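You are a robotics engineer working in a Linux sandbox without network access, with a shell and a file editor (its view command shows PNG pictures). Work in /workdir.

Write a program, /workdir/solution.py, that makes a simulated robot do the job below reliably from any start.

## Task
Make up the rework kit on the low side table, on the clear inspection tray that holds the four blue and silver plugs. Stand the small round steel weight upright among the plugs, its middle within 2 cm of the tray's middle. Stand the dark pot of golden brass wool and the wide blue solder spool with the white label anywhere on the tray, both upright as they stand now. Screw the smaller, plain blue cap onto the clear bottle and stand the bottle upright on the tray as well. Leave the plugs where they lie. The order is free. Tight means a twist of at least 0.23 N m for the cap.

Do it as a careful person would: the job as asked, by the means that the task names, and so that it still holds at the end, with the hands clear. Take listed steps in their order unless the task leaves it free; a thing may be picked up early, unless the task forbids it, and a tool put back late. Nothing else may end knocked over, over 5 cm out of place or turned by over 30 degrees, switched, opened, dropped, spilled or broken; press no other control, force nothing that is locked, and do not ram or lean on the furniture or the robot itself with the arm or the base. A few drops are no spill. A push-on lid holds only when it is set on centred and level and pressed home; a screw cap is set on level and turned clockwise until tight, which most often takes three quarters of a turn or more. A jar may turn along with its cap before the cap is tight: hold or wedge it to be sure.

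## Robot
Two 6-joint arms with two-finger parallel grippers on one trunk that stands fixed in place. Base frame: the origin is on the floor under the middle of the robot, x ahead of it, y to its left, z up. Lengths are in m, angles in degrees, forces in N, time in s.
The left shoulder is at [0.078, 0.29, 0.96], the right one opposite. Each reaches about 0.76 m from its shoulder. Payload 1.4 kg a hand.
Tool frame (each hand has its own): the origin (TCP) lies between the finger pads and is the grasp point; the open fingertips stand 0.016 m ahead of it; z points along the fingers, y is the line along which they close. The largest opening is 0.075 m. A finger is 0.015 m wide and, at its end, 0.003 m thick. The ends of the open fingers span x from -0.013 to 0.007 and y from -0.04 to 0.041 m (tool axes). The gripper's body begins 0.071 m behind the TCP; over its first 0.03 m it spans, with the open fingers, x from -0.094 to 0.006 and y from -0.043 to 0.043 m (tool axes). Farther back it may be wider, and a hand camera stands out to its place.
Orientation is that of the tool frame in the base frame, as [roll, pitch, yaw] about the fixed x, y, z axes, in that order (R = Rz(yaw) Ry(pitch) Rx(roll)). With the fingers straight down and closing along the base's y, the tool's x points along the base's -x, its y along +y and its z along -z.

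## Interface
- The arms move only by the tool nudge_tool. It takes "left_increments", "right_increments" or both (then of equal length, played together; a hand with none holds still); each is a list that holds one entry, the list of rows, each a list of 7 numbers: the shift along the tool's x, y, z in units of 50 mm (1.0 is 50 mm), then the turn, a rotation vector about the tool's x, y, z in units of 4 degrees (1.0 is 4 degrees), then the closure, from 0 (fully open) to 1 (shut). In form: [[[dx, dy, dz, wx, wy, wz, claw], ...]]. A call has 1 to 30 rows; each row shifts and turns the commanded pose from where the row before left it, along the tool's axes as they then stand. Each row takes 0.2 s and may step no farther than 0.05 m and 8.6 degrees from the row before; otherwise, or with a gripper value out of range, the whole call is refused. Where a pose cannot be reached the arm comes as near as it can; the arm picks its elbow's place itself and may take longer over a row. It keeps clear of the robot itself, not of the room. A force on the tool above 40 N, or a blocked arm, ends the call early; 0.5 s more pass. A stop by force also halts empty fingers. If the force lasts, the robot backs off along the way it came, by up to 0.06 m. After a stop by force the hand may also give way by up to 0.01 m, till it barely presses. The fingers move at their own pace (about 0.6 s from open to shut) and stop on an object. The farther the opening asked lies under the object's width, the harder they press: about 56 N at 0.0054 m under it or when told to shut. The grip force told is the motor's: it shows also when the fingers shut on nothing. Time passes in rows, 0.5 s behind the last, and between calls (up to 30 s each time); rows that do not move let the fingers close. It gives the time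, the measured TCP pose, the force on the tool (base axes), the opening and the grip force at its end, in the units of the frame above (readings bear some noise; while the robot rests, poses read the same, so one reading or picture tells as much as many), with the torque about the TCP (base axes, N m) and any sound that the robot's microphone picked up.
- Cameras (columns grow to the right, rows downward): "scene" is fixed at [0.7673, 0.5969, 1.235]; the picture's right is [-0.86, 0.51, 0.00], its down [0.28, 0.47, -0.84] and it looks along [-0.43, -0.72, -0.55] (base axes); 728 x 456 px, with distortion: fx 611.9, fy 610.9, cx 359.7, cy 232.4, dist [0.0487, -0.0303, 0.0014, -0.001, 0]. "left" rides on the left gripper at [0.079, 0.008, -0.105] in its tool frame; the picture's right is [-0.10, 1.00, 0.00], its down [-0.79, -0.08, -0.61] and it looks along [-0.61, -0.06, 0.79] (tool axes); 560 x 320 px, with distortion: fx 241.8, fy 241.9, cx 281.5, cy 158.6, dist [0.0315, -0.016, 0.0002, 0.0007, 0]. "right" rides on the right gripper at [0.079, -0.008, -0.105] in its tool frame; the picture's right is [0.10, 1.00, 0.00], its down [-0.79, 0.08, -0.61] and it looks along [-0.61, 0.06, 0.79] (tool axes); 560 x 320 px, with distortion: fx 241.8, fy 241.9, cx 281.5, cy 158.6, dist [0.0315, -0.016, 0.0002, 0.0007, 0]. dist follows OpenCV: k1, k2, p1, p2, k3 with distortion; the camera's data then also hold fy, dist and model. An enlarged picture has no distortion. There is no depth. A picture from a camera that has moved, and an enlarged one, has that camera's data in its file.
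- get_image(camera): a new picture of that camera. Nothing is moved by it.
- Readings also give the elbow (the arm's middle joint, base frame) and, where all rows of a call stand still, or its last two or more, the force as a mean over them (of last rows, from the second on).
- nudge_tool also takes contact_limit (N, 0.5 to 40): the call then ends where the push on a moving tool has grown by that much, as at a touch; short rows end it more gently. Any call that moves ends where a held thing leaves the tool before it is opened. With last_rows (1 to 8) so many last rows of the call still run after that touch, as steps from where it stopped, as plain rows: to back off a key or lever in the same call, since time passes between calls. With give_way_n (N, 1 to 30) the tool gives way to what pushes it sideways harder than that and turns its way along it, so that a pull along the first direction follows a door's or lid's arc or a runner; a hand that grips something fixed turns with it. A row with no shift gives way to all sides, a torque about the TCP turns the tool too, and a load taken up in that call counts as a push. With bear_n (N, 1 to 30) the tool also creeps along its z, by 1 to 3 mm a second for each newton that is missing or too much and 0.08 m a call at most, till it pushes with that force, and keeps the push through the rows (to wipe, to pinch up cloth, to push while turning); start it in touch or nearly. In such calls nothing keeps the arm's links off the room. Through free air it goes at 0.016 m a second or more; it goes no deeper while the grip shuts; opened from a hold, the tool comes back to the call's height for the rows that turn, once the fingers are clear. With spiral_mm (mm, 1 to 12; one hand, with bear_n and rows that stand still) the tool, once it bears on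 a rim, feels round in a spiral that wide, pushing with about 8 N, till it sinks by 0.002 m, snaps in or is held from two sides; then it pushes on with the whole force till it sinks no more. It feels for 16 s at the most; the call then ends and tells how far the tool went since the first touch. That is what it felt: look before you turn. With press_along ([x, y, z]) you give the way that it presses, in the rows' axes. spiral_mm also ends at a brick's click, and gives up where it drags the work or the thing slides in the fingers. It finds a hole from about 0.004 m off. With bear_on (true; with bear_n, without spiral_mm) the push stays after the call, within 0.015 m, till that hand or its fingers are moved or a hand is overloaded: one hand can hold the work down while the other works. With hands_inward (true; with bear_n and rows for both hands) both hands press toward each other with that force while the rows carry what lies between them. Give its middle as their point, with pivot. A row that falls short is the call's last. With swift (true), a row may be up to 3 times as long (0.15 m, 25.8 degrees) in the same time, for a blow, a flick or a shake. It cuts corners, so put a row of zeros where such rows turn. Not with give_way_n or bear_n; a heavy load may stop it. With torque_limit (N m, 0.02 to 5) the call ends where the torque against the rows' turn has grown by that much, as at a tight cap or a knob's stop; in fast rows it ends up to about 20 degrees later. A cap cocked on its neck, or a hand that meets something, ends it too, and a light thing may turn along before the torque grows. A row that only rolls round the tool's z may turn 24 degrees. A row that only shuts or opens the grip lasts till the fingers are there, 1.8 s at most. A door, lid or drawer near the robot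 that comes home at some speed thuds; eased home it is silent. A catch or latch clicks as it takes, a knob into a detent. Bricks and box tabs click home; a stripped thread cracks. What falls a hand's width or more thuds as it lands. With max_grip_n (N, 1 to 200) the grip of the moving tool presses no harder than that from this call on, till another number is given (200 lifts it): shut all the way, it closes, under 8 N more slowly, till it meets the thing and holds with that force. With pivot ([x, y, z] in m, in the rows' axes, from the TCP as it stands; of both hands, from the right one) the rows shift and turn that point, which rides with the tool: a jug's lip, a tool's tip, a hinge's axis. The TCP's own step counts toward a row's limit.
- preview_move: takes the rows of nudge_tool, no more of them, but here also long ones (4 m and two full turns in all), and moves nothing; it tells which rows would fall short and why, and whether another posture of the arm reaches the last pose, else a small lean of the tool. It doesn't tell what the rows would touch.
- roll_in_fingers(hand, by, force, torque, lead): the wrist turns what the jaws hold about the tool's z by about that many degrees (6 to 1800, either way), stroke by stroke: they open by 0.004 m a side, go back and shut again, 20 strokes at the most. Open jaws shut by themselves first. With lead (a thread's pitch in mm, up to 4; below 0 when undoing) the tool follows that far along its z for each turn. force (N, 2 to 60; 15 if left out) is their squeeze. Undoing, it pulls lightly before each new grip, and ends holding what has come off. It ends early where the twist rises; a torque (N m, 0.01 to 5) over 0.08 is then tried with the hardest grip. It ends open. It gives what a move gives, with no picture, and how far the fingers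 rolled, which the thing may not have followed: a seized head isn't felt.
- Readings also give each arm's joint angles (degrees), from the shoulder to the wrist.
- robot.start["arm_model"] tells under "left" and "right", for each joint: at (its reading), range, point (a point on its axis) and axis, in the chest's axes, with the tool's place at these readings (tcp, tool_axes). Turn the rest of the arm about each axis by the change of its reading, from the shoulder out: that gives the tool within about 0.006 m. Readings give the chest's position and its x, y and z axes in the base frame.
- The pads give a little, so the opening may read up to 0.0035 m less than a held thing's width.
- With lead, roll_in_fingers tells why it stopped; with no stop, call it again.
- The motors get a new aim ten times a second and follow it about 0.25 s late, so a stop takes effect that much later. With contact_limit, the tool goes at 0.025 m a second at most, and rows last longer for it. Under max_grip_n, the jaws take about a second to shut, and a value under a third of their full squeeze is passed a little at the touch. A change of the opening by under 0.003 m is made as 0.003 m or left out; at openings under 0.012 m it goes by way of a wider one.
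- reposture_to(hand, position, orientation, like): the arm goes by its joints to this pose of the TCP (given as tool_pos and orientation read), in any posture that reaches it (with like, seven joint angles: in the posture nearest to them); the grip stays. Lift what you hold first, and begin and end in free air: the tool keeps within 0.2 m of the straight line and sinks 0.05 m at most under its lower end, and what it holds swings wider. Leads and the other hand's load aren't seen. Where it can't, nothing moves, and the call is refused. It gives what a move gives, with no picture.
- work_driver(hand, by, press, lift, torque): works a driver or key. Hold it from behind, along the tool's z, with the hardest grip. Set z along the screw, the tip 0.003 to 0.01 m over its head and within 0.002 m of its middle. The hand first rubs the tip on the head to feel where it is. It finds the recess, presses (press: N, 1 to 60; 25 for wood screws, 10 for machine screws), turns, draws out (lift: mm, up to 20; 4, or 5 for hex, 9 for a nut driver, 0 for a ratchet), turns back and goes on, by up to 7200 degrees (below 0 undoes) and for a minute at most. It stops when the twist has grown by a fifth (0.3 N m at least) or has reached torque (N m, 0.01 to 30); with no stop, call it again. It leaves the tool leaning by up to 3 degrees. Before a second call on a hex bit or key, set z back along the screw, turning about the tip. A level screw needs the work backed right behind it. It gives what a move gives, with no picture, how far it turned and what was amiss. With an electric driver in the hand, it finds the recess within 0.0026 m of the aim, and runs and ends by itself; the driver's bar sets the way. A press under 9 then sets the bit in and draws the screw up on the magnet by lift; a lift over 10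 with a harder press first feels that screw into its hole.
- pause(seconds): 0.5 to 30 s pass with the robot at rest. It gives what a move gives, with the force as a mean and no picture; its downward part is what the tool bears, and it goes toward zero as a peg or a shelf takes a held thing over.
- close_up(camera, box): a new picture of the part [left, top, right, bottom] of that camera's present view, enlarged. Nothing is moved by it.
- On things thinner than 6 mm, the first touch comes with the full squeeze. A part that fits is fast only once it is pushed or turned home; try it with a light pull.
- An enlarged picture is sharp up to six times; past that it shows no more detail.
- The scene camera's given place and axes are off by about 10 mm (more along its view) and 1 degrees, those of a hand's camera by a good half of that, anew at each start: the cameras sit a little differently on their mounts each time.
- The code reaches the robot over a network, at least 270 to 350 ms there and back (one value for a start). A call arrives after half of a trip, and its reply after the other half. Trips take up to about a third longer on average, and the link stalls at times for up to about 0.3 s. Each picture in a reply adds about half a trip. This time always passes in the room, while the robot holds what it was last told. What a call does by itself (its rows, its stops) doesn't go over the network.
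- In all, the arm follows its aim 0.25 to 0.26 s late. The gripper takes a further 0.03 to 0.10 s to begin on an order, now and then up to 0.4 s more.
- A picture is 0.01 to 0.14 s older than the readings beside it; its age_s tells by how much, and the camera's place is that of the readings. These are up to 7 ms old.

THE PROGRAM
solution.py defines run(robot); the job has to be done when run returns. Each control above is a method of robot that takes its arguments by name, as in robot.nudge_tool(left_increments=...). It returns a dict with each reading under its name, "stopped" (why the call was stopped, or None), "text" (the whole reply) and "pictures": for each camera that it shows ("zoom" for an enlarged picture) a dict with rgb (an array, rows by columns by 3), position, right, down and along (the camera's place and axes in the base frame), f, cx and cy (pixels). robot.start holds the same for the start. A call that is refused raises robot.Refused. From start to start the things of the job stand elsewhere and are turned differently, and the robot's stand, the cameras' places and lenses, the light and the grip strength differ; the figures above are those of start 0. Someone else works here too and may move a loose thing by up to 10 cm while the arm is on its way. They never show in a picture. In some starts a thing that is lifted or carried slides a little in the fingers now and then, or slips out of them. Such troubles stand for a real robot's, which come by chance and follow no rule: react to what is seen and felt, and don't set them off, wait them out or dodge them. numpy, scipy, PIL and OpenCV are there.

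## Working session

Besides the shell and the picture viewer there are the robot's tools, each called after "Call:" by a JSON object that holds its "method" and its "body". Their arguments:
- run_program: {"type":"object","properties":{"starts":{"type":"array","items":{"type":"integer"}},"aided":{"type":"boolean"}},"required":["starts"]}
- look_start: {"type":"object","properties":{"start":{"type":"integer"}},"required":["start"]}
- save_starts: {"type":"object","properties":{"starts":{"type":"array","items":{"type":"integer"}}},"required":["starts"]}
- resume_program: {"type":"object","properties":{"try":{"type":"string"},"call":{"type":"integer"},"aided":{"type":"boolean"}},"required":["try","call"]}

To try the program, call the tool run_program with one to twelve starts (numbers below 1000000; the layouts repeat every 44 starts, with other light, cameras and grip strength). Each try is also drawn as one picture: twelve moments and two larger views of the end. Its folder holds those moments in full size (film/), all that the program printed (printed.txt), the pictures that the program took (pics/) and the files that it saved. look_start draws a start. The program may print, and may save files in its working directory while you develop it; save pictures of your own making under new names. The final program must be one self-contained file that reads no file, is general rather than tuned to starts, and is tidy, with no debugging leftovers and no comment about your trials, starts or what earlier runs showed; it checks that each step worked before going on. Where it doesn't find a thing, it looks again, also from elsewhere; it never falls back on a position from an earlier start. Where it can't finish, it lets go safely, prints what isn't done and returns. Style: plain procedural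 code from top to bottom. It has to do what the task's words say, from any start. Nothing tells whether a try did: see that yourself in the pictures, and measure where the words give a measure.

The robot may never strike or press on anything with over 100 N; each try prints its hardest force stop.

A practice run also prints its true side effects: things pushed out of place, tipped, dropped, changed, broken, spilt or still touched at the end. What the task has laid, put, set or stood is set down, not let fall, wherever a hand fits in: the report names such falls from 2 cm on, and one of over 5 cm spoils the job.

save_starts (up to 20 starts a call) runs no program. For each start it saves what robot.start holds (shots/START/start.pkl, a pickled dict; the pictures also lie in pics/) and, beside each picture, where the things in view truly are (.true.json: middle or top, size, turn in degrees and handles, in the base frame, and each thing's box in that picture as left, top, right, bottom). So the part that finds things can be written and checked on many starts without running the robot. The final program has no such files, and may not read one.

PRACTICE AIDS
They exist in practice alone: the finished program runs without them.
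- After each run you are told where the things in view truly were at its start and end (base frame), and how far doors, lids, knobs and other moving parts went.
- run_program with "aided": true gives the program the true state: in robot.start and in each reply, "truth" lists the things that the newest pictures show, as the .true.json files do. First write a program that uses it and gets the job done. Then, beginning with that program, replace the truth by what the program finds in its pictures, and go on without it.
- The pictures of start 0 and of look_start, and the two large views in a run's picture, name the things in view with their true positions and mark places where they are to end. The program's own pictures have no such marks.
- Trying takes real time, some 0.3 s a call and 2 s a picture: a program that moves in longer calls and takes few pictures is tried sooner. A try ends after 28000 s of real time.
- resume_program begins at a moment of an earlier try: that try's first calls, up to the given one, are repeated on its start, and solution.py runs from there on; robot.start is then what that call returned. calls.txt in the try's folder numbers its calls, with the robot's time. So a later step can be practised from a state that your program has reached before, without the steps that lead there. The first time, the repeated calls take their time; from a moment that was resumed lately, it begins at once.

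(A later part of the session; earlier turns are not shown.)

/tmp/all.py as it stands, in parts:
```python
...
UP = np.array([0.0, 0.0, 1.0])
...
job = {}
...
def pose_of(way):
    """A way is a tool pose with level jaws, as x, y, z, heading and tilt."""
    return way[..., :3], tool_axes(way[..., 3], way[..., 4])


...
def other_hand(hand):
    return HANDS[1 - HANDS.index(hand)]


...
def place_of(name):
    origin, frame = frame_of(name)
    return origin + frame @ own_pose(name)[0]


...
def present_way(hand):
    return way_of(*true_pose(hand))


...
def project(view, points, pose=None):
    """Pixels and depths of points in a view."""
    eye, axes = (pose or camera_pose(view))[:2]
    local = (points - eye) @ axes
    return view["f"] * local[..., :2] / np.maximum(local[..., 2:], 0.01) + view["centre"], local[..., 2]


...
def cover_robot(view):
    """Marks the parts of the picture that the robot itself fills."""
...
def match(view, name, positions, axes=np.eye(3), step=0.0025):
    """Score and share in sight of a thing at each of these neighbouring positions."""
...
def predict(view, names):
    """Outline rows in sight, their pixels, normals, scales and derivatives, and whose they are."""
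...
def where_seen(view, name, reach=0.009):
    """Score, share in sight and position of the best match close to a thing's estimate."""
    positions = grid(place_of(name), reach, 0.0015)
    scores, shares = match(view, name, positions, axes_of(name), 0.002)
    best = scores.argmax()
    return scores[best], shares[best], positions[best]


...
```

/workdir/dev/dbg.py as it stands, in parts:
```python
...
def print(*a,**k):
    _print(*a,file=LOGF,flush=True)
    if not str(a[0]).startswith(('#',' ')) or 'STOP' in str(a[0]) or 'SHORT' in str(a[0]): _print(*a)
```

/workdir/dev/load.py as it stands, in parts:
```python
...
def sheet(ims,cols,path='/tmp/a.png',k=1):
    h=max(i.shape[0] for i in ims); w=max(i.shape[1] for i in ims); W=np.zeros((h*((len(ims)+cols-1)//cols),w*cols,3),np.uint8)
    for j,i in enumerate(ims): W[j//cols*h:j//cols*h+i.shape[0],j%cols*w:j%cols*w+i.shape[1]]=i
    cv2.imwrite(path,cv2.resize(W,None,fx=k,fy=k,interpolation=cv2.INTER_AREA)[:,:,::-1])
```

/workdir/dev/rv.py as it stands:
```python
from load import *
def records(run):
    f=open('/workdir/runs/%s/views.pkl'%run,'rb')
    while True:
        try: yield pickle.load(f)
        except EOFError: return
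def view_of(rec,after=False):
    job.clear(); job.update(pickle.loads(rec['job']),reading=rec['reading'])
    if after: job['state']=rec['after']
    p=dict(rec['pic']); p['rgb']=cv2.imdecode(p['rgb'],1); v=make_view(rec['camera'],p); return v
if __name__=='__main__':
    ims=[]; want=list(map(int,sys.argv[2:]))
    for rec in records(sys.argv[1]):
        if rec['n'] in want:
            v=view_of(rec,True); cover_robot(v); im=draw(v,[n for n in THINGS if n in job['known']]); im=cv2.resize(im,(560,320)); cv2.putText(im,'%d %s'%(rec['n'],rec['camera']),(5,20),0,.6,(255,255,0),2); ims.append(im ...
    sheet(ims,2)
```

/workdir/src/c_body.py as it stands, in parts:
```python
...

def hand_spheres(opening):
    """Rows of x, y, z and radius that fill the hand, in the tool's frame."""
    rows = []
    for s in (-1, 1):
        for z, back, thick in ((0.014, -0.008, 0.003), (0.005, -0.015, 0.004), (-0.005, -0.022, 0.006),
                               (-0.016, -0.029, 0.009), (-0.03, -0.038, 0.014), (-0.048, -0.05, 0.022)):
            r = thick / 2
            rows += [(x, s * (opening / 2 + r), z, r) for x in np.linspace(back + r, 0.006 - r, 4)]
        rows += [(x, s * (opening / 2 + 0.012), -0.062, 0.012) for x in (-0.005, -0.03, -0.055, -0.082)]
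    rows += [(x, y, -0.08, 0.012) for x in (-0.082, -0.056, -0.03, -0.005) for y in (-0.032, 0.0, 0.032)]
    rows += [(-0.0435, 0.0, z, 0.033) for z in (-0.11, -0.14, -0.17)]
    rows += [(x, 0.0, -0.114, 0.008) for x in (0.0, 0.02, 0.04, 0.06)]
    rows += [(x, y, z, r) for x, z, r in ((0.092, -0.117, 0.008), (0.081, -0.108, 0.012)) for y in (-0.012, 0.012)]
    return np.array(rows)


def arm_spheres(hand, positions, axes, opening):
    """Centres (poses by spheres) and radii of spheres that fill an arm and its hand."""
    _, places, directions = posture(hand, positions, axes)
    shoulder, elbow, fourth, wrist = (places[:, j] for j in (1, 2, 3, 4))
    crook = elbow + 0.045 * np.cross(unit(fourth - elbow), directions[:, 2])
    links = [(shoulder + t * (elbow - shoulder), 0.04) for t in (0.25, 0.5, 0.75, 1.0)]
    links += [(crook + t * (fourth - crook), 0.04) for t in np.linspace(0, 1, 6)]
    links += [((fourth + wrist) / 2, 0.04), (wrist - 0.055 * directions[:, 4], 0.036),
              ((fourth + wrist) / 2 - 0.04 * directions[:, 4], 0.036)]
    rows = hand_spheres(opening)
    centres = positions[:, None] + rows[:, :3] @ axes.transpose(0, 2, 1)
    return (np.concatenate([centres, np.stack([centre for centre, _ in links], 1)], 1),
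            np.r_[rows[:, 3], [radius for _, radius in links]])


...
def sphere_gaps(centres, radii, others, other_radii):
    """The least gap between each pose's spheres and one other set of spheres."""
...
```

View /tmp/a.png

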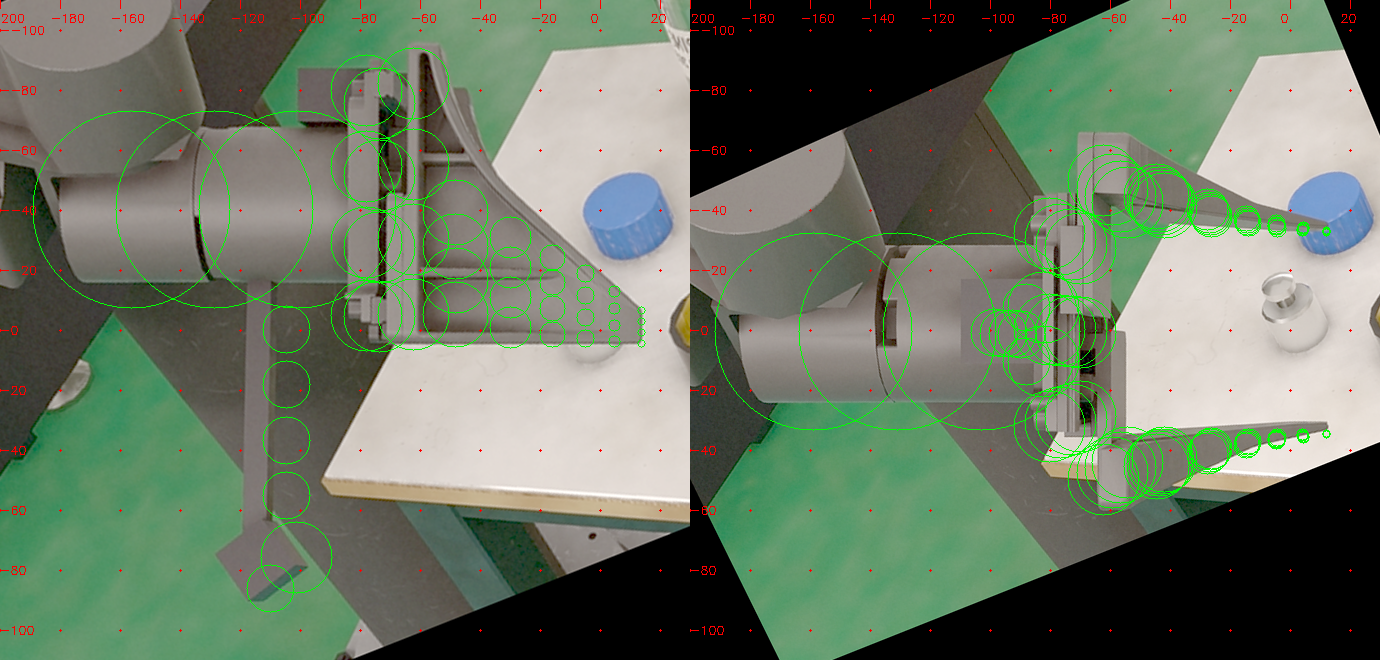

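```bash
cd /workdir && python - <<'E'
s=open('src/c_body.py').read()
a=s.index('def hand_spheres'); b=s.index('def arm_spheres')
s=s[:a]+'''# A finger flares toward its base: z, x of its back edge, and its thickness.
FINGER_PROFILE = [(0.014, -0.008, 0.003), (0.005, -0.016, 0.004), (-0.005, -0.025, 0.006), (-0.016, -0.035, 0.009),
                  (-0.03, -0.048, 0.014), (-0.045, -0.066, 0.02), (-0.06, -0.092, 0.024)]
FINGER_EDGE = [(-0.024, -0.039, 0.012), (-0.038, -0.054, 0.017), (-0.047, -0.068, 0.02), (-0.052, -0.08, 0.022),
               (-0.057, -0.092, 0.023), (-0.065, -0.092, 0.023)]


def hand_spheres(opening):
    """Rows of x, y, z and radius that fill the hand, in the tool's frame."""
    finger = [(x, thick / 2, z, thick / 2) for z, back, thick in FINGER_PROFILE
              for x in np.linspace(back + thick / 2, 0.006 - thick / 2, 4)]
    finger += [(back, y, z, 0.004) for z, back, thick in FINGER_EDGE for y in (0.004, thick - 0.004)]
    rows = [(x, s * (opening / 2 + y), z, r) for s in (-1, 1) for x, y, z, r in finger]
    rows += [(x, y, -0.08, 0.012) for x in (-0.082, -0.056, -0.03, -0.005) for y in (-0.032, 0.0, 0.032)]
    rows += [(-0.089, y, -0.075, 0.005) for y in (-0.039, -0.016, 0.016, 0.039)] + [(-0.083, 0.0, -0.098, 0.013)]
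    rows += [(-0.0435, 0.0, z, 0.033) for z in (-0.11, -0.14, -0.17)]
    rows += [(x, 0.0, -0.119, 0.008) for x in (0.0, 0.02, 0.04, 0.06)] + [(0.08, 0.0, -0.124, 0.013)]
    rows += [(x, y, z, r) for x, z, r in ((0.092, -0.117, 0.008), (0.081, -0.108, 0.012)) for y in (-0.012, 0.012)]
    return np.array(rows)


'''+s[b:]
open('src/c_body.py','w').write(s)
E
cd dev; export OMP_NUM_THREADS=1; cat > hh.py <<'E'
from rv import *
import re,os
for run in sys.argv[1:]:
    if not os.path.exists('/workdir/runs/%s/views.pkl'%run): continue
    L=open('/workdir/runs/%s/log.txt'%run).read().split('\n'); recs=None
    for i,l in enumerate(L):
        m=re.match(r'#(\d+)-(\d+) go_in\((\w+) capped bottle \[ *0\. +0\. 139',l)
        if not m or 'True' not in l: continue
        recs=recs or list(records(run)); rec=[r for r in recs if r['n']<=int(m[2])][-1]; cap=m[3]; hol=other_hand(cap)
        job.clear(); job.update(pickle.loads(rec['job']),reading=rec['reading']); job['state']=rec['after']
        T=[]
        for x in L[i+1:]:
            if 'tighten' in x: break
            if 'twist' in x: T.append((int(x.split()[2]),float(x.split()[4])))
        w=np.array(list(map(float,l.split('[')[1].split(']')[0].split())))*[1e-3,1e-3,1e-3,1,1]+np.r_[place_of('capped bottle'),0,0]
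        ways=w-np.outer(np.arange(0,61,10),[0,0,0,1,0]); hw=present_way(hol); out=[]
        for f in (lambda h,*p:p,as_read):
            o,orad=arm_spheres(hol,*f(hol,*pose_of(hw[None])),.0672); c,r=arm_spheres(cap,*f(cap,*pose_of(ways)),.0455)
            out.append((sphere_gaps(c,r,o[0],orad)*1e3).round().astype(int))
        print(run,m[2],'hold h%.0f t%.0f rel %.0f cap t%.0f'%((hw[2]-place_of('capped bottle')[2])*1e3,hw[4],(w[3]-hw[3]+180)%360-180,w[4]),*out,[t-T[0][0] for t,q in T[1:4]],T[-1][0]-T[0][0])
E
python hh.py $(cd ../runs; ls -d 023* 028* 030*)
```

```text
028_start16 216 hold h66 t72 rel 22 cap t0 [10 13 15 13 11  8  6] [ 8 11 13 11 10  6  4] [40, 79, 119] 438
028_start30 171 hold h85 t80 rel 22 cap t0 [12 12 12 11 12 11 11] [ 6  6  6  6  8 12 13] [59, 119, 178] 438
030_start15 180 hold h82 t80 rel 33 cap t0 [13 13 13 13 13 12 12] [ 1  2  2  3  7 11 14] [59, 119, 178] 436
030_start17 294 hold h75 t76 rel 20 cap t0 [14 14 13 12 12 12  8] [ 9  6  3  2 -1 -5 -3] [39, 79, 118] 443
030_start20 208 hold h77 t77 rel 20 cap t0 [13 13 14 12 11 12  8] [ 7  7  8 11 12  7  3] [40, 79, 118] 433
030_start21 175 hold h84 t80 rel 175 cap t15 [-2  1  0  0  1 -1  2] [ -6  -6  -5 -11 -11  -5  -6] [2, 4, 8] 23
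030_start21 342 hold h86 t80 rel 26 cap t0 [11 12 11 11 11 11 11] [ 0  3  7 11 15 18 22] [60, 120, 179] 437
030_start24 173 hold h80 t80 rel 67 cap t15 [11 12 11 10 11  2 -6] [  4   5   2   1   2  -4 -12] [39, 79, 118] 435
030_start3 226 hold h75 t76 rel 20 cap t0 [12 12 13 13 13 11  8] [5 5 6 8 9 5 3] [40, 79, 118] 542
030_start37 190 hold h85 t80 rel -149 cap t30 [12 11 10 10 10 11 12] [ 2  2 -1  2  5  4  6] [60, 120, 180] 433
030_start38 194 hold h83 t80 rel -156 cap t15 [ 1  2 -1  0  3  1  1] [ -5  -7 -13 -10  -5  -7  -5] [22, 23] 23
030_start38 233 hold h85 t80 rel -156 cap t15 [ 0  2 -2 -2  2  0  0] [ -4  -8 -11  -8  -6  -6  -4] [57, 61] 61
030_start38 272 hold h85 t80 rel -156 cap t15 [ 0  2 -2 -1  2  0  0] [ -4  -9 -12  -8  -5  -6  -6] [19, 21, 24] 24
030_start38 316 hold h85 t80 rel 174 cap t15 [-1  2  1  1  1  1  3] [ -4  -1  -1   0  -2  -3 -10] [38, 41, 43] 49
030_start39 213 hold h75 t76 rel 26 cap t0 [13 13 14 14 13 13 10] [10  6  3  1  1  1  1] [30, 60, 90] 441
030_start4 181 hold h84 t80 rel 30 cap t0 [11 12 11 12 13 13 13] [ 7  7  9 12 14 17 19] [59, 119, 179] 460
030_start41 175 hold h83 t80 rel 170 cap t15 [1 1 1 0 1 1 1] [-2 -1 -1 -2 -1 -3  1] [2, 4, 8] 8
030_start41 221 hold h82 t80 rel 171 cap t15 [2 2 2 1 2 2 3] [-2  0 -1 -1 -1 -2  2] [1, 3, 7] 10
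030_start41 266 hold h84 t80 rel 171 cap t15 [-1  0  0 -1  0  0  1] [-4 -2 -3 -3 -3 -4  1] [2, 5, 8] 12
030_start41 309 hold h86 t80 rel -174 cap t15 [-2 -2  2  0  0  0  0] [-2 -4 -4 -4 -3 -5 -4] [4, 6, 12] 38
030_start41 360 hold h84 t80 rel -174 cap t15 [ 0 -2  2  1  2  1  1] [-2 -5 -4 -2 -3 -4 -2] [36] 36
030_start41 399 hold h84 t80 rel 160 cap t30 [ 9 10 11 10  9  5  1] [ 4  7  7  4  4  0 -3] [30, 60, 90] 444
030_start7 207 hold h56 t68 rel 25 cap t0 [5 8 8 8 8 6 5] [ 4  5  7 10 13 17 18] [11, 13, 14] 58
030_start7 254 hold h75 t76 rel 51 cap t0 [ 7  8 12 13 13 14 13] [-1 -1  0  1  4  7  8] [60, 119, 179] 437
```

```bash
cd /workdir; grep -v "search\|find_lost\|turned" runs/030_start24/log.txt | cut -c1-140 | awk '/^#23[0-9]/{f=1} f' | head -90
```

```text
#239-241 travel(right [ 224. -344.  910.   39.   28.]) -> True 1s 
#146-243 tighten() -> True 5s 
#146-243 do_step(cap) -> True 5s 
#243-245 travel(left [224. 343. 910. -47.  28.]) -> True 0s 
#246-249 review() -> True s:Bptw l:Bpstw r:Bpst 1s spo[ 7  7 -1] pot[5 6 0] wei[ 6  7 -1] cap[10  7  1] tra[ 5  7 -1]
#249-249 plan_carry(capped bottle) -> right [ 529. -236.  795.    7.   56.] None 1s 
#250-251 travel(right [ 496. -241.  853.    7.   56.]) -> True 0s 
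#251-254 review() -> True s:Bptw l:Bpstw r:Bstw 1s spo[ 7  7 -1] pot[5 6 0] wei[ 6  7 -1] cap[10  7  0] tra[ 5  7 -1]
#249-254 come_over(right capped bottle [ 529. -236.  795.    7.   56.]) -> [28.  0.] 1s 
#254-260 go_in(right capped bottle [  0.   0. 134.   7.  56.]) -> True 0s 
#249-262 take_up(right capped bottle [ 529. -236.  795.    7.   56.]) -> True 1s 
#262-263 travel(right [520.  68. 841.  38.  56.]) -> True 1s 
The spool is no longer where it was.
#263-266 review() -> False s:Bptw l:Bptw r:B 1s pot[5 6 0] wei[ 6  7 -1] cap[ 5  2 -1] tra[ 5  7 -1]
#271 SHORT left  row 23 (row 23: the arm would meet the other arm; short by 0.006 m and 0.0 degrees)
#269-271 travel(left [515. -17. 759. -20.  45.]) -> False 1s 
#272 SHORT left  row 16 (row 16: the arm would meet the other arm; short by 0.007 m and 0.0 degrees)
#271-272 travel(left [529.  13. 759. -32.  45.]) -> False 1s 
#273 SHORT left  row 18 (row 18: the arm would meet the other arm; short by 0.007 m and 0.0 degrees)
#272-273 travel(left [506. -54. 759.  -6.  45.]) -> False 1s 
#274 SHORT left  row 1 (row 1: the arm would meet the other arm; short by 0.006 m and 1.0 degrees)
#273-274 travel(left [490. -52. 832.  -6.  30.]) -> False 2s 
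#276 SHORT left  row 25 (row 25: the arm would meet the other arm; short by 0.004 m and 0.0 degrees)
#275-276 travel(left [515. -17. 759. -20.  45.]) -> False 1s 
#277 SHORT left  row 5 (row 5: the arm would meet the other arm; short by 0.008 m and 0.0 degrees)
#276-277 travel(left [529.  13. 759. -32.  45.]) -> False 1s 
#278 SHORT left  row 12 (row 12: the arm would meet the robot's body; short by 0.004 m and 0.0 degrees)
#277-278 travel(left [506. -54. 759.  -6.  45.]) -> False 1s 
#279 SHORT left  row 2 (row 2: the arm would meet the robot's body; short by 0.005 m and 0.0 degrees)
#278-279 travel(left [490. -52. 832.  -6.  30.]) -> False 1s 
#281 SHORT left  row 1 (row 1: the arm would meet the robot's body; short by 0.005 m and 2.0 degrees)
#280-281 travel(left [ 533. -118.  759.  -27.   45.]) -> False 1s 
#282 SHORT left  row 1 (row 1: the arm would meet the robot's body; short by 0.008 m and 1.0 degrees)
#281-282 travel(left [507. -56. 781. -39.  45.]) -> False 1s 
#284 SHORT left  row 6 (row 6: the arm would meet the other arm; short by 0.007 m and 0.0 degrees)
#282-284 travel(left [ 520. -154.  759.  -13.   45.]) -> False 1s 
#285 SHORT left  row 3 (row 3: the arm would meet the other arm; short by 0.007 m and 0.0 degrees)
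#284-285 travel(left [483. -94. 781. -27.  45.]) -> False 1s 
#287 SHORT left  row 1 (row 1: the arm would meet the other arm; short by 0.01 m and 1.0 degrees)
#286-287 travel(left [505. -54. 808.  -1.  45.]) -> False 1s 
#289 SHORT left  row 1 (row 1: the arm would meet the other arm; short by 0.011 m and 1.0 degrees)
#288-289 travel(left [491.  80. 759. -12.  45.]) -> False 1s 
#290 SHORT left  row 23 (row 23: the arm would meet the other arm; short by 0.006 m and 1.0 degrees)
#289-290 travel(left [489.  42. 759.   2.  45.]) -> False 1s 
#291 SHORT left  row 1 (row 1: the arm would meet the other arm; short by 0.01 m and 3.0 degrees)
#290-291 travel(left [501. 111. 759. -24.  45.]) -> False 2s 
#292 SHORT left  row 1 (row 1: the arm would meet the other arm; short by 0.005 m and 2.0 degrees)
#291-292 travel(left [450. 133. 781. -24.  45.]) -> False 1s 
#294 SHORT left  row 1 (row 1: the arm would meet the other arm; short by 0.011 m and 2.0 degrees)
#293-294 travel(left [477. -36. 765. -39.  30.]) -> False 1s 
#296 SHORT left  row 8 (row 8: the arm would meet the other arm; short by 0.006 m and 0.0 degrees)
#294-296 travel(left [490. -23. 765. -51.  30.]) -> False 1s 
#297 SHORT left  row 2 (row 2: the arm would meet the other arm; short by 0.003 m and 2.0 degrees)
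#296-297 travel(left [468. -51. 765. -27.  30.]) -> False 1s 
#299 SHORT left  row 3 (row 3: the arm would meet the other arm; short by 0.006 m and 0.0 degrees)
#297-299 travel(left [461. -71. 765. -13.  30.]) -> False 1s 
#300-301 travel(left [224. 343. 910. -34.  28.]) -> True 1s 
#262-301 set_down(right capped bottle tray) -> False 84s 
#249-301 do_step(capped bottle) -> False 86s 
#301-302 travel(right [440. -21. 837.  36.  56.]) -> True 1s 
#302-305 review() -> True s:Bptw l:ptw r:Bw 1s pot[5 6 0] wei[ 5  7 -1] cap[ 6  6 -1] tra[ 5  7 -1]
#319 touch -0.2 7.2 capped bottle est [-181.8  -52.5    0.4] true [-183.  -53.    1.] F [-1.9, -2.5, -1.5]
#301-321 set_down(right capped bottle) -> True 7s 
#321-322 travel(right [ 224. -344.  910.   49.   28.]) -> True 0s 
#323-326 review() -> True s:Bptw l:Bpstw r:Bpsw 1s spo[7 7 0] pot[5 6 0] wei[ 5  7 -1] cap[ 7  5 -1] tra[5 7 0]
#326-326 plan_carry(capped bottle) -> right [446. -18. 792.  36.  56.] None 1s 
#327-328 travel(right [420. -38. 850.  36.  56.]) -> True 0s 
#328-331 review() -> True s:Bptw l:Bpstw r:Bpstw 0s spo[7 7 0] pot[5 6 0] wei[ 5  7 -1] cap[ 7  5 -1] tra[5 7 0]
#326-331 come_over(right capped bottle [446. -18. 792.  36.  56.]) -> [28.  0.] 1s 
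#331-336 go_in(right capped bottle [  0.   0. 134.  36.  56.]) -> True 0s 
#326-338 take_up(right capped bottle [446. -18. 792.  36.  56.]) -> True 1s 
#338-339 travel(right [520.  69. 838.  38.  56.]) -> True 1s 
The spool is no longer where it was.
#339-342 review() -> False s:Bptw l:Bptw r: 1s pot[5 6 0] wei[ 5  7 -1] cap[ 5  5 -1] tra[5 7 0]
#347 SHORT left  row 10 (row 10: the arm would meet the other arm; short by 0.007 m and 0.0 degrees)
#345-347 travel(left [515. -17. 759. -20.  45.]) -> False 1s 
#348 SHORT left  row 20 (row 20: the arm would meet the other arm; short by 0.004 m and 0.0 degrees)
#347-348 travel(left [529.  13. 759. -32.  45.]) -> False 1s 
#349 SHORT left  row 1 (row 1: the arm would meet the other arm; short by 0.007 m and 1.0 degrees)
#348-349 travel(left [507. -54. 759.  -6.  45.]) -> False 1s 
#350 SHORT left  row 24 (row 24: the arm would meet the other arm; short by 0.006 m and 0.0 degrees)
#349-350 travel(left [490. -52. 832.  -6.  30.]) -> False 1s 
#352 SHORT left  row 1 (row 1: the arm would meet the other arm; short by 0.009 m and 1.0 degrees)
#351-352 travel(left [515. -17. 759. -20.  45.]) -> False 1s 
#353 SHORT left  row 26 (row 26: the arm would meet the other arm; short by 0.005 m and 0.0 degrees)
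#352-353 travel(left [529.  13. 759. -32.  45.]) -> False 1s 
#355 SHORT left  row 15 (row 15: the arm would meet the other arm; short by 0.007 m and 1.0 degrees)
#353-355 travel(left [507. -54. 759.  -6.  45.]) -> False 1s 
#356 SHORT left  row 2 (row 2: the arm would meet the other arm; short by 0.004 m and 3.0 degrees)
#355-356 travel(left [490. -52. 832.  -6.  30.]) -> False 1s 
```

```bash
cd /workdir; for s in 17 21 39 3 38; do echo == $s; grep -B2 -A2 "^The .*\(moved\|longer\|slipped\)" runs/030_start$s/log.txt | cut -c1-150 | grep -v "^--\|find_lost\|travel"; done
```

```text
== 17
#93 search pot 3 views reach 0.12 -> -0.17 [581.6  33.3 684. ] lean 0 0s
The pot is no longer where it was.
#93 search weight 3 views reach 0.12 -> 0.23 [604.9  72.1 684. ] lean 0 0s
#90-93 review() -> False s:bct l:stw r:bcstw 1s cap[-12  -6   0] spo[-10 -13  -1] wei[-14 -10   0] bot[-14  -5   0] tra[-13 -10   0]
#109 search pot 3 views reach 0.12 -> -0.09 [575.8 -83.6 671.1] lean 15 1s
The pot is no longer where it was.
#109 search weight 3 views reach 0.12 -> 0.18 [642.5   9.6 670. ] lean 0 0s
#106-109 review() -> False s:bct l:stw r:bcst 2s cap[-13  -7   1] spo[-11 -14  -2] wei[-16 -12   0] bot[-16  -6   0] tra[-15 -12   0]
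#125 search pot 3 views reach 0.12 -> -0.15 [557.3 -85.2 676. ] lean 0 1s
The pot is no longer where it was.
#125 search weight 3 views reach 0.12 -> 0.20 [641.9   8.5 670. ] lean 0 0s
#122-125 review() -> False s:bct l:stw r:bcst 2s cap[-14  -8   1] spo[-12 -15  -1] wei[-16 -14   0] bot[-17  -6   0] tra[-16 -13  -1]
#159 search pot 3 views reach 0.12 -> 0.80 [578.6 -80.4 664. ] lean 0 1s
The pot has moved.
#159 search weight 3 views reach 0.12 -> 0.18 [641.8   7.7 670. ] lean 0 0s
#156-159 review() -> False s:bcstw l:ctw r:bcst 2s cap[-14  -8   1] spo[-14 -16   0] pot[-18 -11   0] wei[-16 -14   0] bot[-17  -7   0] tra[-16 -14  -
== 21
#234 search weight 3 views reach 0.12 -> 0.04 [664.1 -72.6 670. ] lean 0 0s
#234 search capped bottle 3 views reach 0.12 -> -0.29 [ 349.  -247.9  660. ] lean 0 0s
The capped bottle is no longer where it was.
#231-234 review() -> False s:pstw l:pstw r:pstw 1s spo[ -6 -14   0] pot[ -9 -12   0] wei[ -8 -14   0] tra[ -8 -14  -1]
#237 search capped bottle 3 views reach 0.36 -> 0.04 [ 241.  -499.9  660. ] lean 0 2s
#414 search weight 3 views reach 0.12 -> 0.00 [569.8 -40.6 684. ] lean 0 0s
The weight is no longer where it was.
#411-414 review() -> False s:Bpst l:B r:Bpst 1s spo[ -7 -15   0] pot[-10 -14  -1] cap[-13 -19  -1] tra[ -9 -15  -1]
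#417 search weight 3 views reach 0.36 -> 0.14 [ 917.8 -193.6  660. ] lean 0 2s
#426 search weight 3 views reach 0.12 -> 0.10 [ 879.5 -252.2  660. ] lean 0 0s
The weight is no longer where it was.
#423-426 review() -> False s:Bpst l:B r:Bpst 1s spo[ -7 -15   0] pot[-10 -14  -1] cap[-10 -19   0] tra[ -9 -15  -1]
#429 search weight 3 views reach 0.36 -> 0.11 [ 882.5 -246.2  660. ] lean 0 2s
#457 search weight 3 views reach 0.12 -> 0.18 [643.1 -52.8 684. ] lean 0 0s
The weight is no longer where it was.
#454-457 review() -> False s:Bpst l:Bpst r:Bpst 1s spo[ -7 -16   0] pot[-10 -15   0] cap[ -8 -17  -3] tra[ -9 -16  -1]
#460 search weight 3 views reach 0.36 -> 0.12 [661.1 181.2 660. ] lean 0 2s
#490 search weight 3 views reach 0.12 -> 0.20 [ 641.2 -126.4  684. ] lean 0 1s
The weight is no longer where it was.
#487-490 review() -> False s:Bpst l:Bpst r:Bpst 1s spo[ -7 -16   0] pot[-10 -15   0] cap[ -8 -17  -3] tra[ -9 -16  -1]
#485-490 come_over(right weight [ 653. -107.  700.  -24.   49.]) -> None 2s 
== 39
#186 search spool 3 views reach 0.12 -> 0.48 [ 630.6 -113.   684. ] lean 0 0s
The spool has moved.
#183-186 review() -> False s:Bpstw l:Bptw r:B 1s spo[-4 19 20] pot[-6 -2  0] wei[-8 -1  0] cap[-5 -1  1] tra[-8 -1 -1]
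#181-186 come_over(right capped bottle [468.  66. 734.  54.  76.]) -> None 2s 
#190 search spool 3 views reach 0.12 -> 0.38 [ 627.8 -132.4  664. ] lean 0 0s
The spool has moved.
#187-190 review() -> False s:Bpstw l:Bptw r:Bptw 1s spo[-7 -1  0] pot[-7 -2  0] wei[-8 -1  0] cap[-5 -1  1] tra[-8 -1 -1]
== 3
#16 search weight 3 views reach 0.12 -> 0.82 [ 368.6 -146.9  660. ] lean 0 0s
The weight has moved.
#13-16 review() -> False s:bcpst l:bcps r:bcpst 2s cap[-12  -7   0] spo[-10 -10   0] pot[-8 -6  1] wei[-13  -3   0] bot[-13  -9   0] tra[-5 -9  0]
#10-16 come_over(left weight [371. -72. 682. -51.  46.]) -> None 2s 
== 38
#49-56 go_in(left pot [  0.   0.  23. -31.  40.]) -> True 0s 
#58 STOP stopped in row 4 (left hand): the held thing left the tool; the commanded pose is now the measured one
The pot has slipped out of the left hand.
#44-58 take_up(left pot [498.  45. 683. -31.  40.]) -> False 2s 
#44-58 do_step(pot) -> False 6s 
```

```bash
cd /workdir; cut -c1-150 runs/030_start21/log.txt | awk '/^#16[0-9]/{f=1} f' | grep -v "find_lost\|search weight 3 views reach 0.12" | head -75
```

```text
#161-163 travel(right [ 493. -193.  857.   85.   15.]) -> True 1s 
#163-166 review() -> True s:Bpstw l: r:Bptw 1s spo[ -6 -14   0] pot[ -8 -13   0] wei[ -8 -14   0] cap[ -7 -10   0] tra[ -8 -14  -1]
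#160-166 come_over(right capped bottle [ 494. -183.  799.   85.   15.]) -> [28.  0.] 1s 
#166-175 go_in(right capped bottle [  0.   0. 139.  85.  15.]) -> True 0s 
#179   turned 0 twist 0.03 -0.05 True
#180   turned 2 twist 0.51 -0.37 False
#181   turned 4 twist 0.42 -0.29 False
#182   turned 8 twist 0.39 -0.29 False
#183   turned 13 twist 0.41 -0.35 False
#184   turned 16 twist 0.48 -0.44 False
#185   turned 20 twist 0.54 -0.50 False
#186   turned 23 twist -0.70 0.59 False
#188-190 travel(right [ 208. -152.  910.   11.   28.]) -> True 1s 
#148-192 tighten() -> False 4s 
#148-192 do_step(cap) -> False 4s 
#192-194 travel(left [224. 343. 910. -50.  28.]) -> True 0s 
#195-198 review() -> True s:Bpstw l:Bpstw r:Bpstw 1s spo[ -6 -14   0] pot[ -9 -12   0] wei[ -8 -14   0] cap[ -8 -10   1] tra[ -8 -14  -1]
#198-198 plan_carry(capped bottle) -> left [ 498. -183.  794.  -48.   46.] None 6s 
#199-201 travel(left [ 478. -161.  852.  -48.   46.]) -> True 0s 
#201-204 review() -> True s:Bpstw l:B r:Bpst 1s spo[ -6 -14   0] pot[ -9 -12   0] wei[ -8 -14   0] cap[ -8 -10   1] tra[ -8 -14  -1]
#198-204 come_over(left capped bottle [ 498. -183.  794.  -48.   46.]) -> [28.  0.] 1s 
#204-210 go_in(left capped bottle [  0.   0. 134. -48.  46.]) -> True 1s 
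#198-212 take_up(left capped bottle [ 498. -183.  794.  -48.   46.]) -> True 2s 
#212-213 travel(left [ 439. -140.  831.  -50.   46.]) -> True 2s 
#213-216 review() -> True s:pstw l:Bpt r:pstw 1s spo[ -6 -14   0] pot[ -9 -13   0] wei[ -8 -14   0] cap[-60  30  39] tra[ -8 -14  -1]
#226 touch -7.0 0.0 capped bottle est [-222.   -67.2   -6.2] true [-167. -112.   -0.] F [-2.7, 4.3, 2.9]
#227 ['heard: thud']
#212-228 set_down(left capped bottle) -> True 5s 
#198-228 do_step(cap) -> True 29s 
#228-230 travel(left [224. 343. 910. -52.  28.]) -> True 0s 
#234 search capped bottle 3 views reach 0.12 -> -0.29 [ 349.  -247.9  660. ] lean 0 0s
The capped bottle is no longer where it was.
#231-234 review() -> False s:pstw l:pstw r:pstw 1s spo[ -6 -14   0] pot[ -9 -12   0] wei[ -8 -14   0] tra[ -8 -14  -1]
#237 search capped bottle 3 views reach 0.36 -> 0.04 [ 241.  -499.9  660. ] lean 0 2s
#237-238 travel(right [ 380. -165.  896.   22.    0.]) -> True 0s 
#239 search capped bottle 4 views reach 0.36 -> 0.04 [ 241.  -499.9  660. ] lean 0 3s
#239-240 travel(right [ 262. -246.  910.   45.   28.]) -> True 0s 
#240-241 travel(left [358. -47. 871. -50.  15.]) -> True 0s 
#242 search capped bottle 5 views reach 0.36 -> 0.02 [ 490.  -490.9  660. ] lean 0 3s
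#242-243 travel(left [224. 343. 910. -45.  28.]) -> True 0s 
#243-244 travel(right [ 385. -267.  896.    5.    0.]) -> True 0s 
#245 search cap 5 views reach 0.36 -> 1.58 [ 436.  -136.9  660. ] lean 0 7s
#245 search bottle 5 views reach 0.36 -> 1.11 [ 493.  -181.9  660. ] lean 0 11s
#245-246 travel(right [ 208. -152.  910.   12.   28.]) -> True 0s 
#246-246 plan_carry(bottle) -> right [ 493. -183.  791.  -11.   40.] None 4s 
#247-248 travel(right [ 467. -178.  844.  -11.   40.]) -> True 0s 
#248-251 review() -> True s:bcpstw l:bpstw r:bpstw 1s cap[ -9 -11   0] spo[ -8 -15   0] pot[-10 -14  -1] wei[-10 -15  -1] bot[ -9 -11   0] tra[-10 -15
#246-251 come_over(right bottle [ 493. -183.  791.  -11.   40.]) -> [23.  0.] 1s 
#251-259 go_in(right bottle [  0.   0. 131. -11.  40.]) -> True 1s 
#246-261 take_up(right bottle [ 493. -183.  791.  -11.   40.]) -> True 2s 
#261-262 travel(right [419. -41. 830.  35.  40.]) -> True 1s 
#262-265 review() -> True s:bcpstw l:bpstw r:ptw 1s cap[ -9 -11   0] spo[ -8 -15   0] pot[-10 -14  -1] wei[-10 -14  -1] bot[ -8 -13   3] tra[-10 -14  
#274 touch 3.6 9.6 bottle est [-230.8   39.5    4.8] true [-239.   34.    1.] F [-4.8, -2.7, 4.2]
#261-276 set_down(right bottle) -> True 4s 
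#246-276 do_step(cap) -> True 30s 
#276-277 travel(right [ 208. -152.  910.   13.   28.]) -> True 0s 
#278-281 review() -> True s:bcpstw l:bpstw r:bcpstw 1s cap[ -9 -11   0] spo[ -8 -15   0] pot[-10 -14  -1] wei[-10 -15  -1] bot[ -7 -11   0] tra[-10 -1
#281-281 plan_carry(cap) -> right [ 435. -141.  681.  -37.    0.] None 0s 
#282-283 travel(right [ 435. -141.  734.  -37.    0.]) -> True 0s 
#283-286 review() -> True s:bcpstw l:bpstw r:cstw 1s cap[ -9 -11   0] spo[ -8 -15   0] pot[-10 -14  -1] wei[-10 -15  -1] bot[ -7 -11   0] tra[-10 -14 
#281-286 come_over(right cap [ 435. -141.  681.  -37.    0.]) -> [23.  0.] 1s 
#286-291 go_in(right cap [  0.   0.  21. -37.   0.]) -> True 0s 
#281-293 take_up(right cap [ 435. -141.  681.  -37.    0.]) -> True 2s 
#293-294 travel(right [425. -35. 859.  35.   1.]) -> True 1s 
#294-297 review() -> True s:bcpstw l:bpstw r:bcptw 1s cap[ -6 -10   0] spo[ -8 -15   0] pot[-10 -14  -1] wei[ -9 -14  -1] bot[ -7 -11   0] tra[-10 -14
#310 touch -15.8 3.8 cap est [  6.8   3.9 120.2] true [  0.   1. 121.] F [-3.0, -2.6, 1.4]
#293-312 seat_cap(right) -> True 3s 
#281-312 do_step(cap) -> True 5s 
#312-313 travel(right [ 208. -152.  910.   13.   28.]) -> True 0s 
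#314-317 review() -> True s:Bpstw l:Bpstw r:Bpst 1s spo[ -8 -15   0] pot[-11 -14  -1] wei[-10 -14  -1] cap[ -7 -11   1] tra[-10 -14  -1]
#318-320 travel(left [423. -30. 812.   0.  80.]) -> True 1s 
#320-323 review() -> True s:Bpstw l:B r:Bptw 1s spo[ -8 -15   0] pot[-11 -14  -1] wei[-10 -14  -1] cap[ -7 -11   1] tra[-10 -14  -1]
#317-323 come_over(left capped bottle [423. -30. 743.   0.  80.]) -> [39.  0.] 1s 
#323-328 go_in(left capped bottle [-4. -1. 82.  0. 80.]) -> True 0s 
#330-332 travel(right [427. -30. 857.  26.   0.]) -> True 1s 
```

```bash
cd /workdir; cut -c1-150 runs/030_start21/log.txt | awk '/^#41[0-9]/{f=1} f' | grep -v "find_lost\|travel" | head -60; awk '$1>=385 && $1<=432' runs/030_start21/scores.txt
```

```text
#414 search weight 3 views reach 0.12 -> 0.00 [569.8 -40.6 684. ] lean 0 0s
The weight is no longer where it was.
#411-414 review() -> False s:Bpst l:B r:Bpst 1s spo[ -7 -15   0] pot[-10 -14  -1] cap[-13 -19  -1] tra[ -9 -15  -1]
#417 search weight 3 views reach 0.36 -> 0.14 [ 917.8 -193.6  660. ] lean 0 2s
#419 search weight 4 views reach 0.36 -> 0.13 [ 839.8 -190.6  660. ] lean 0 2s
#421 search weight 5 views reach 0.36 -> 0.29 [ 836.8 -193.6  660. ] lean 0 3s
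#426 search weight 3 views reach 0.12 -> 0.10 [ 879.5 -252.2  660. ] lean 0 0s
The weight is no longer where it was.
#423-426 review() -> False s:Bpst l:B r:Bpst 1s spo[ -7 -15   0] pot[-10 -14  -1] cap[-10 -19   0] tra[ -9 -15  -1]
#429 search weight 3 views reach 0.36 -> 0.11 [ 882.5 -246.2  660. ] lean 0 2s
#430 search weight 4 views reach 0.36 -> 0.26 [576.5  -6.2 684. ] lean 0 2s
#431 search weight 5 views reach 0.36 -> 0.43 [576.5  -6.2 684. ] lean 0 3s
#436 search weight 3 views reach 0.12 -> 0.14 [ 567.9 -127.7  684. ] lean 0 0s
#433-436 review() -> True s:Bpst l:B r:Bpstw 1s spo[ -7 -16   0] pot[-10 -15  -1] wei[-101   51   14] cap[-10 -20  -1] tra[ -9 -16  -1]
#448 touch -1.7 8.5 capped bottle est [64.  91.7  1.8] true [63. 96.  4.] F [-9.4, 4.0, 1.6]
#409-450 set_down(left capped bottle tray) -> True 26s 
#397-450 do_step(capped bottle) -> True 28s 
#457 search weight 3 views reach 0.12 -> 0.18 [643.1 -52.8 684. ] lean 0 0s
The weight is no longer where it was.
#454-457 review() -> False s:Bpst l:Bpst r:Bpst 1s spo[ -7 -16   0] pot[-10 -15   0] cap[ -8 -17  -3] tra[ -9 -16  -1]
#460 search weight 3 views reach 0.36 -> 0.12 [661.1 181.2 660. ] lean 0 2s
#462 search weight 4 views reach 0.36 -> 0.12 [661.1 181.2 660. ] lean 0 2s
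#465 search weight 5 views reach 0.36 -> 0.04 [835.1 352.2 660. ] lean 0 2s
#468 search weight 5 views reach 0.36 -> 0.44 [ 637.5 -107.8  681.1] lean 15 8s
#469-469 plan_carry(weight) -> None 7s 
#469-469 do_step(weight) -> False 7s 
#472 search weight 3 views reach 0.12 -> 0.00 [640.8 -51.5 684. ] lean 0 1s
#469-472 review() -> True s:Bpstw l:Bpstw r:Bpstw 1s spo[ -7 -16   0] pot[-10 -15   0] wei[-22 -49   8] cap[ -8 -17  -3] tra[ -9 -16  -1]
#472-472 plan_carry(weight) -> None 7s 
#472-472 do_step(weight) -> False 7s 
#475 search weight 3 views reach 0.12 -> 0.02 [641.  -51.5 684. ] lean 0 1s
#472-475 review() -> True s:Bpstw l:Bpstw r:Bpstw 1s spo[ -7 -16   0] pot[-10 -15   0] wei[-22 -50   8] cap[ -8 -17  -3] tra[ -9 -16  -1]
#475-475 plan_carry(weight) -> right [ 653. -108.  700.  -24.   49.] None 7s 
#480 search weight 3 views reach 0.12 -> 0.08 [ 590.  -147.4  664. ] lean 0 1s
#477-480 review() -> True s:Bpstw l:Bpst r:Bpst 1s spo[ -7 -16   0] pot[-10 -15   0] wei[-22 -49   8] cap[ -8 -17  -3] tra[ -9 -16  -1]
#475-480 come_over(right weight [ 653. -108.  700.  -24.   49.]) -> None 2s 
#475-480 take_up(right weight [ 653. -108.  700.  -24.   49.]) -> False 2s 
#475-480 do_step(weight) -> False 9s 
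#485 search weight 3 views reach 0.12 -> 0.01 [641.1 -51.5 684. ] lean 0 1s
#482-485 review() -> True s:Bpst l:Bpstw r:Bpstw 1s spo[ -7 -16   0] pot[-10 -15   0] wei[-22 -49   8] cap[ -8 -17  -3] tra[ -9 -16  -1]
#485-485 plan_carry(weight) -> right [ 653. -107.  700.  -24.   49.] None 7s 
#490 search weight 3 views reach 0.12 -> 0.20 [ 641.2 -126.4  684. ] lean 0 1s
The weight is no longer where it was.
#487-490 review() -> False s:Bpst l:Bpst r:Bpst 1s spo[ -7 -16   0] pot[-10 -15   0] cap[ -8 -17  -3] tra[ -9 -16  -1]
#485-490 come_over(right weight [ 653. -107.  700.  -24.   49.]) -> None 2s 
#485-490 take_up(right weight [ 653. -107.  700.  -24.   49.]) -> False 2s 
#485-490 do_step(weight) -> False 9s 
#492-495 review() -> True s:Bpst l:Bpst r:Bpst 0s spo[ -7 -16   0] pot[-10 -15   0] cap[ -8 -17  -3] tra[ -9 -16  -1]
#498 search weight 3 views reach 0.36 -> 0.10 [662.2 182.6 660. ] lean 0 5s
#500 search weight 4 views reach 0.36 -> 0.25 [986.2  95.6 660. ] lean 0 7s
#503 search weight 5 views reach 0.36 -> 0.10 [992.2  95.6 660. ] lean 0 8s
#506 search weight 5 views reach 0.36 -> 0.12 [662.2 -72.4 670. ] lean 0 8s
#510 search weight 5 views reach 0.36 -> 0.19 [662.2 -75.4 670. ] lean 0 9s
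#514 search weight 5 views reach 0.36 -> 0.41 [662.2 -75.4 670. ] lean 0 8s
#515-515 plan_carry(weight) -> right [662. -75. 692.  -6.  56.] None 0s 
#520 search weight 3 views reach 0.12 -> 0.14 [641.6 -50.5 684. ] lean 0 1s
#517-520 review() -> True s:Bpstw l:Bpstw r:Bpstw 2s spo[ -7 -15   0] pot[-10 -15  -1] wei[ -9 -15  -1] cap[ -8 -17  -3] tra[ -9 -15  -1]
#515-520 come_over(right weight [662. -75. 692.  -6.  56.]) -> [22.  0.] 2s 
#520-527 go_in(right weight [ 0.  0. 23. -6. 56.]) -> True 1s 
#515-529 take_up(right weight [662. -75. 692.  -6.  56.]) -> True 3s 
395 scene +spo:0.93/1.0 +pot:0.91/1.0 +wei:0.34/1.0 +Cbo:0.83/1.0 +tra:0.89/0.9
396 left +spo:0.89/0.8 +pot:0.80/1.0 +wei:0.33/0.9 +Cbo:0.74/1.0 +tra:0.75/0.6
397 right +spo:0.51/0.4 +pot:0.93/0.7 +wei:0.26/1.0 +Cbo:0.73/1.0 +tra:0.76/0.7
400 scene +spo:0.93/1.0 +pot:0.92/1.0 +wei:0.35/1.0 +Cbo:0.85/0.9 +tra:0.89/0.9
401 left -spo:0.00/0.0 -pot:0.00/0.0 -wei:0.00/0.0 +Cbo:0.53/0.3 -tra:0.00/0.0
402 right +spo:0.50/0.4 +pot:0.92/0.7 -wei:0.23/1.0 +Cbo:0.74/1.0 +tra:0.76/0.7
404 left -spo:0.00/0.0 -pot:0.00/0.0 -wei:0.00/0.0 +Cbo:0.62/0.4 -tra:0.00/0.0
407 left -spo:0.00/0.0 -pot:0.00/0.0 -wei:0.00/0.0 +Cbo:0.57/0.5 -tra:0.00/0.0
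412 scene +spo:0.90/0.9 +pot:0.93/0.9 -wei:0.15/0.8 +Cbo:0.70/0.6 +tra:0.79/0.7
413 left -spo:0.00/0.0 -pot:0.00/0.0 -wei:0.00/0.0 +Cbo:0.28/0.4 -tra:0.00/0.0
414 right +spo:0.85/1.0 +pot:0.93/0.7 -wei:0.22/1.0 +Cbo:0.68/0.7 +tra:0.78/0.7
415 scene +spo:0.89/1.0 +pot:0.91/0.9 +Cbo:0.67/0.6 +tra:0.72/0.8
416 left -spo:0.00/0.0 -pot:0.00/0.0 +Cbo:0.28/0.3 -tra:0.00/0.0
417 right +spo:0.84/1.0 +pot:0.94/0.7 +Cbo:0.66/0.7 +tra:0.70/0.8
419 right +spo:0.86/1.0 +pot:0.90/1.0 +Cbo:0.45/0.4 +tra:0.69/0.9
421 right +spo:0.86/1.0 +pot:0.90/1.0 +Cbo:0.43/0.4 +tra:0.71/0.9
424 scene +spo:0.91/0.9 +pot:0.93/0.8 -wei:0.17/1.0 +Cbo:0.66/0.6 +tra:0.71/0.8
425 left -spo:0.00/0.0 -pot:0.00/0.0 -wei:0.00/0.0 +Cbo:0.31/0.3 -tra:0.00/0.0
426 right +spo:0.78/0.6 +pot:0.92/1.0 -wei:0.07/1.0 +Cbo:0.65/0.7 +tra:0.69/0.8
427 scene +spo:0.91/0.9 +pot:0.91/0.8 +Cbo:0.70/0.6 +tra:0.71/0.8
428 left -spo:0.00/0.0 -pot:0.00/0.0 +Cbo:0.30/0.3 -tra:0.00/0.0
429 right +spo:0.78/0.7 +pot:0.93/1.0 +Cbo:0.62/0.7 +tra:0.68/0.8
430 right +spo:0.78/0.6 +pot:0.94/1.0 +Cbo:0.57/0.7 +tra:0.65/0.8
431 right +spo:0.79/0.6 +pot:0.94/1.0 +Cbo:0.57/0.7 +tra:0.64/0.8
```

```bash
cd /workdir/dev; export OMP_NUM_THREADS=1; cat > wv.py <<'E'
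from rv import *
ims=[]
for spec in sys.argv[2:]:
    run,ns=spec.split(':'); ns=list(map(int,ns.split(',')))
    for rec in records(run):
        if rec['n'] in ns:
            v=view_of(rec,True); cover_robot(v); n=sys.argv[1]
            if n not in job['known']: continue
            c=project(v,place_of(n)+.02*UP); S=.04*v['f']/c[1]; k=100/S
            M=np.array([[k,0,100-k*c[0][0]],[0,k,100-k*c[0][1]]]); im=cv2.warpAffine(np.clip(v['colour'],0,255).astype(np.uint8),M,(200,200),flags=cv2.INTER_CUBIC)
            im2=im.copy(); rows,px,*_=predict(v,[n])
            for q in px: cv2.circle(im2,(M@[*q,1]).round().astype(int).tolist(),1,(255,0,0),-1)
            cv2.putText(im2,'%d %s %.2f %.1f'%(rec['n'],rec['camera'][0],where_seen(v,n)[0],v['f']/c[1]/1e3),(3,14),0,.45,(255,0,0)); ims.append(np.vstack([im,im2]))
sheet(ims,7)
E
python wv.py weight 030_start21:7,8,9,395,396,397,412,414 030_start17:91,92,93 030_start41:166,168,8
```

```text
(no output)
```

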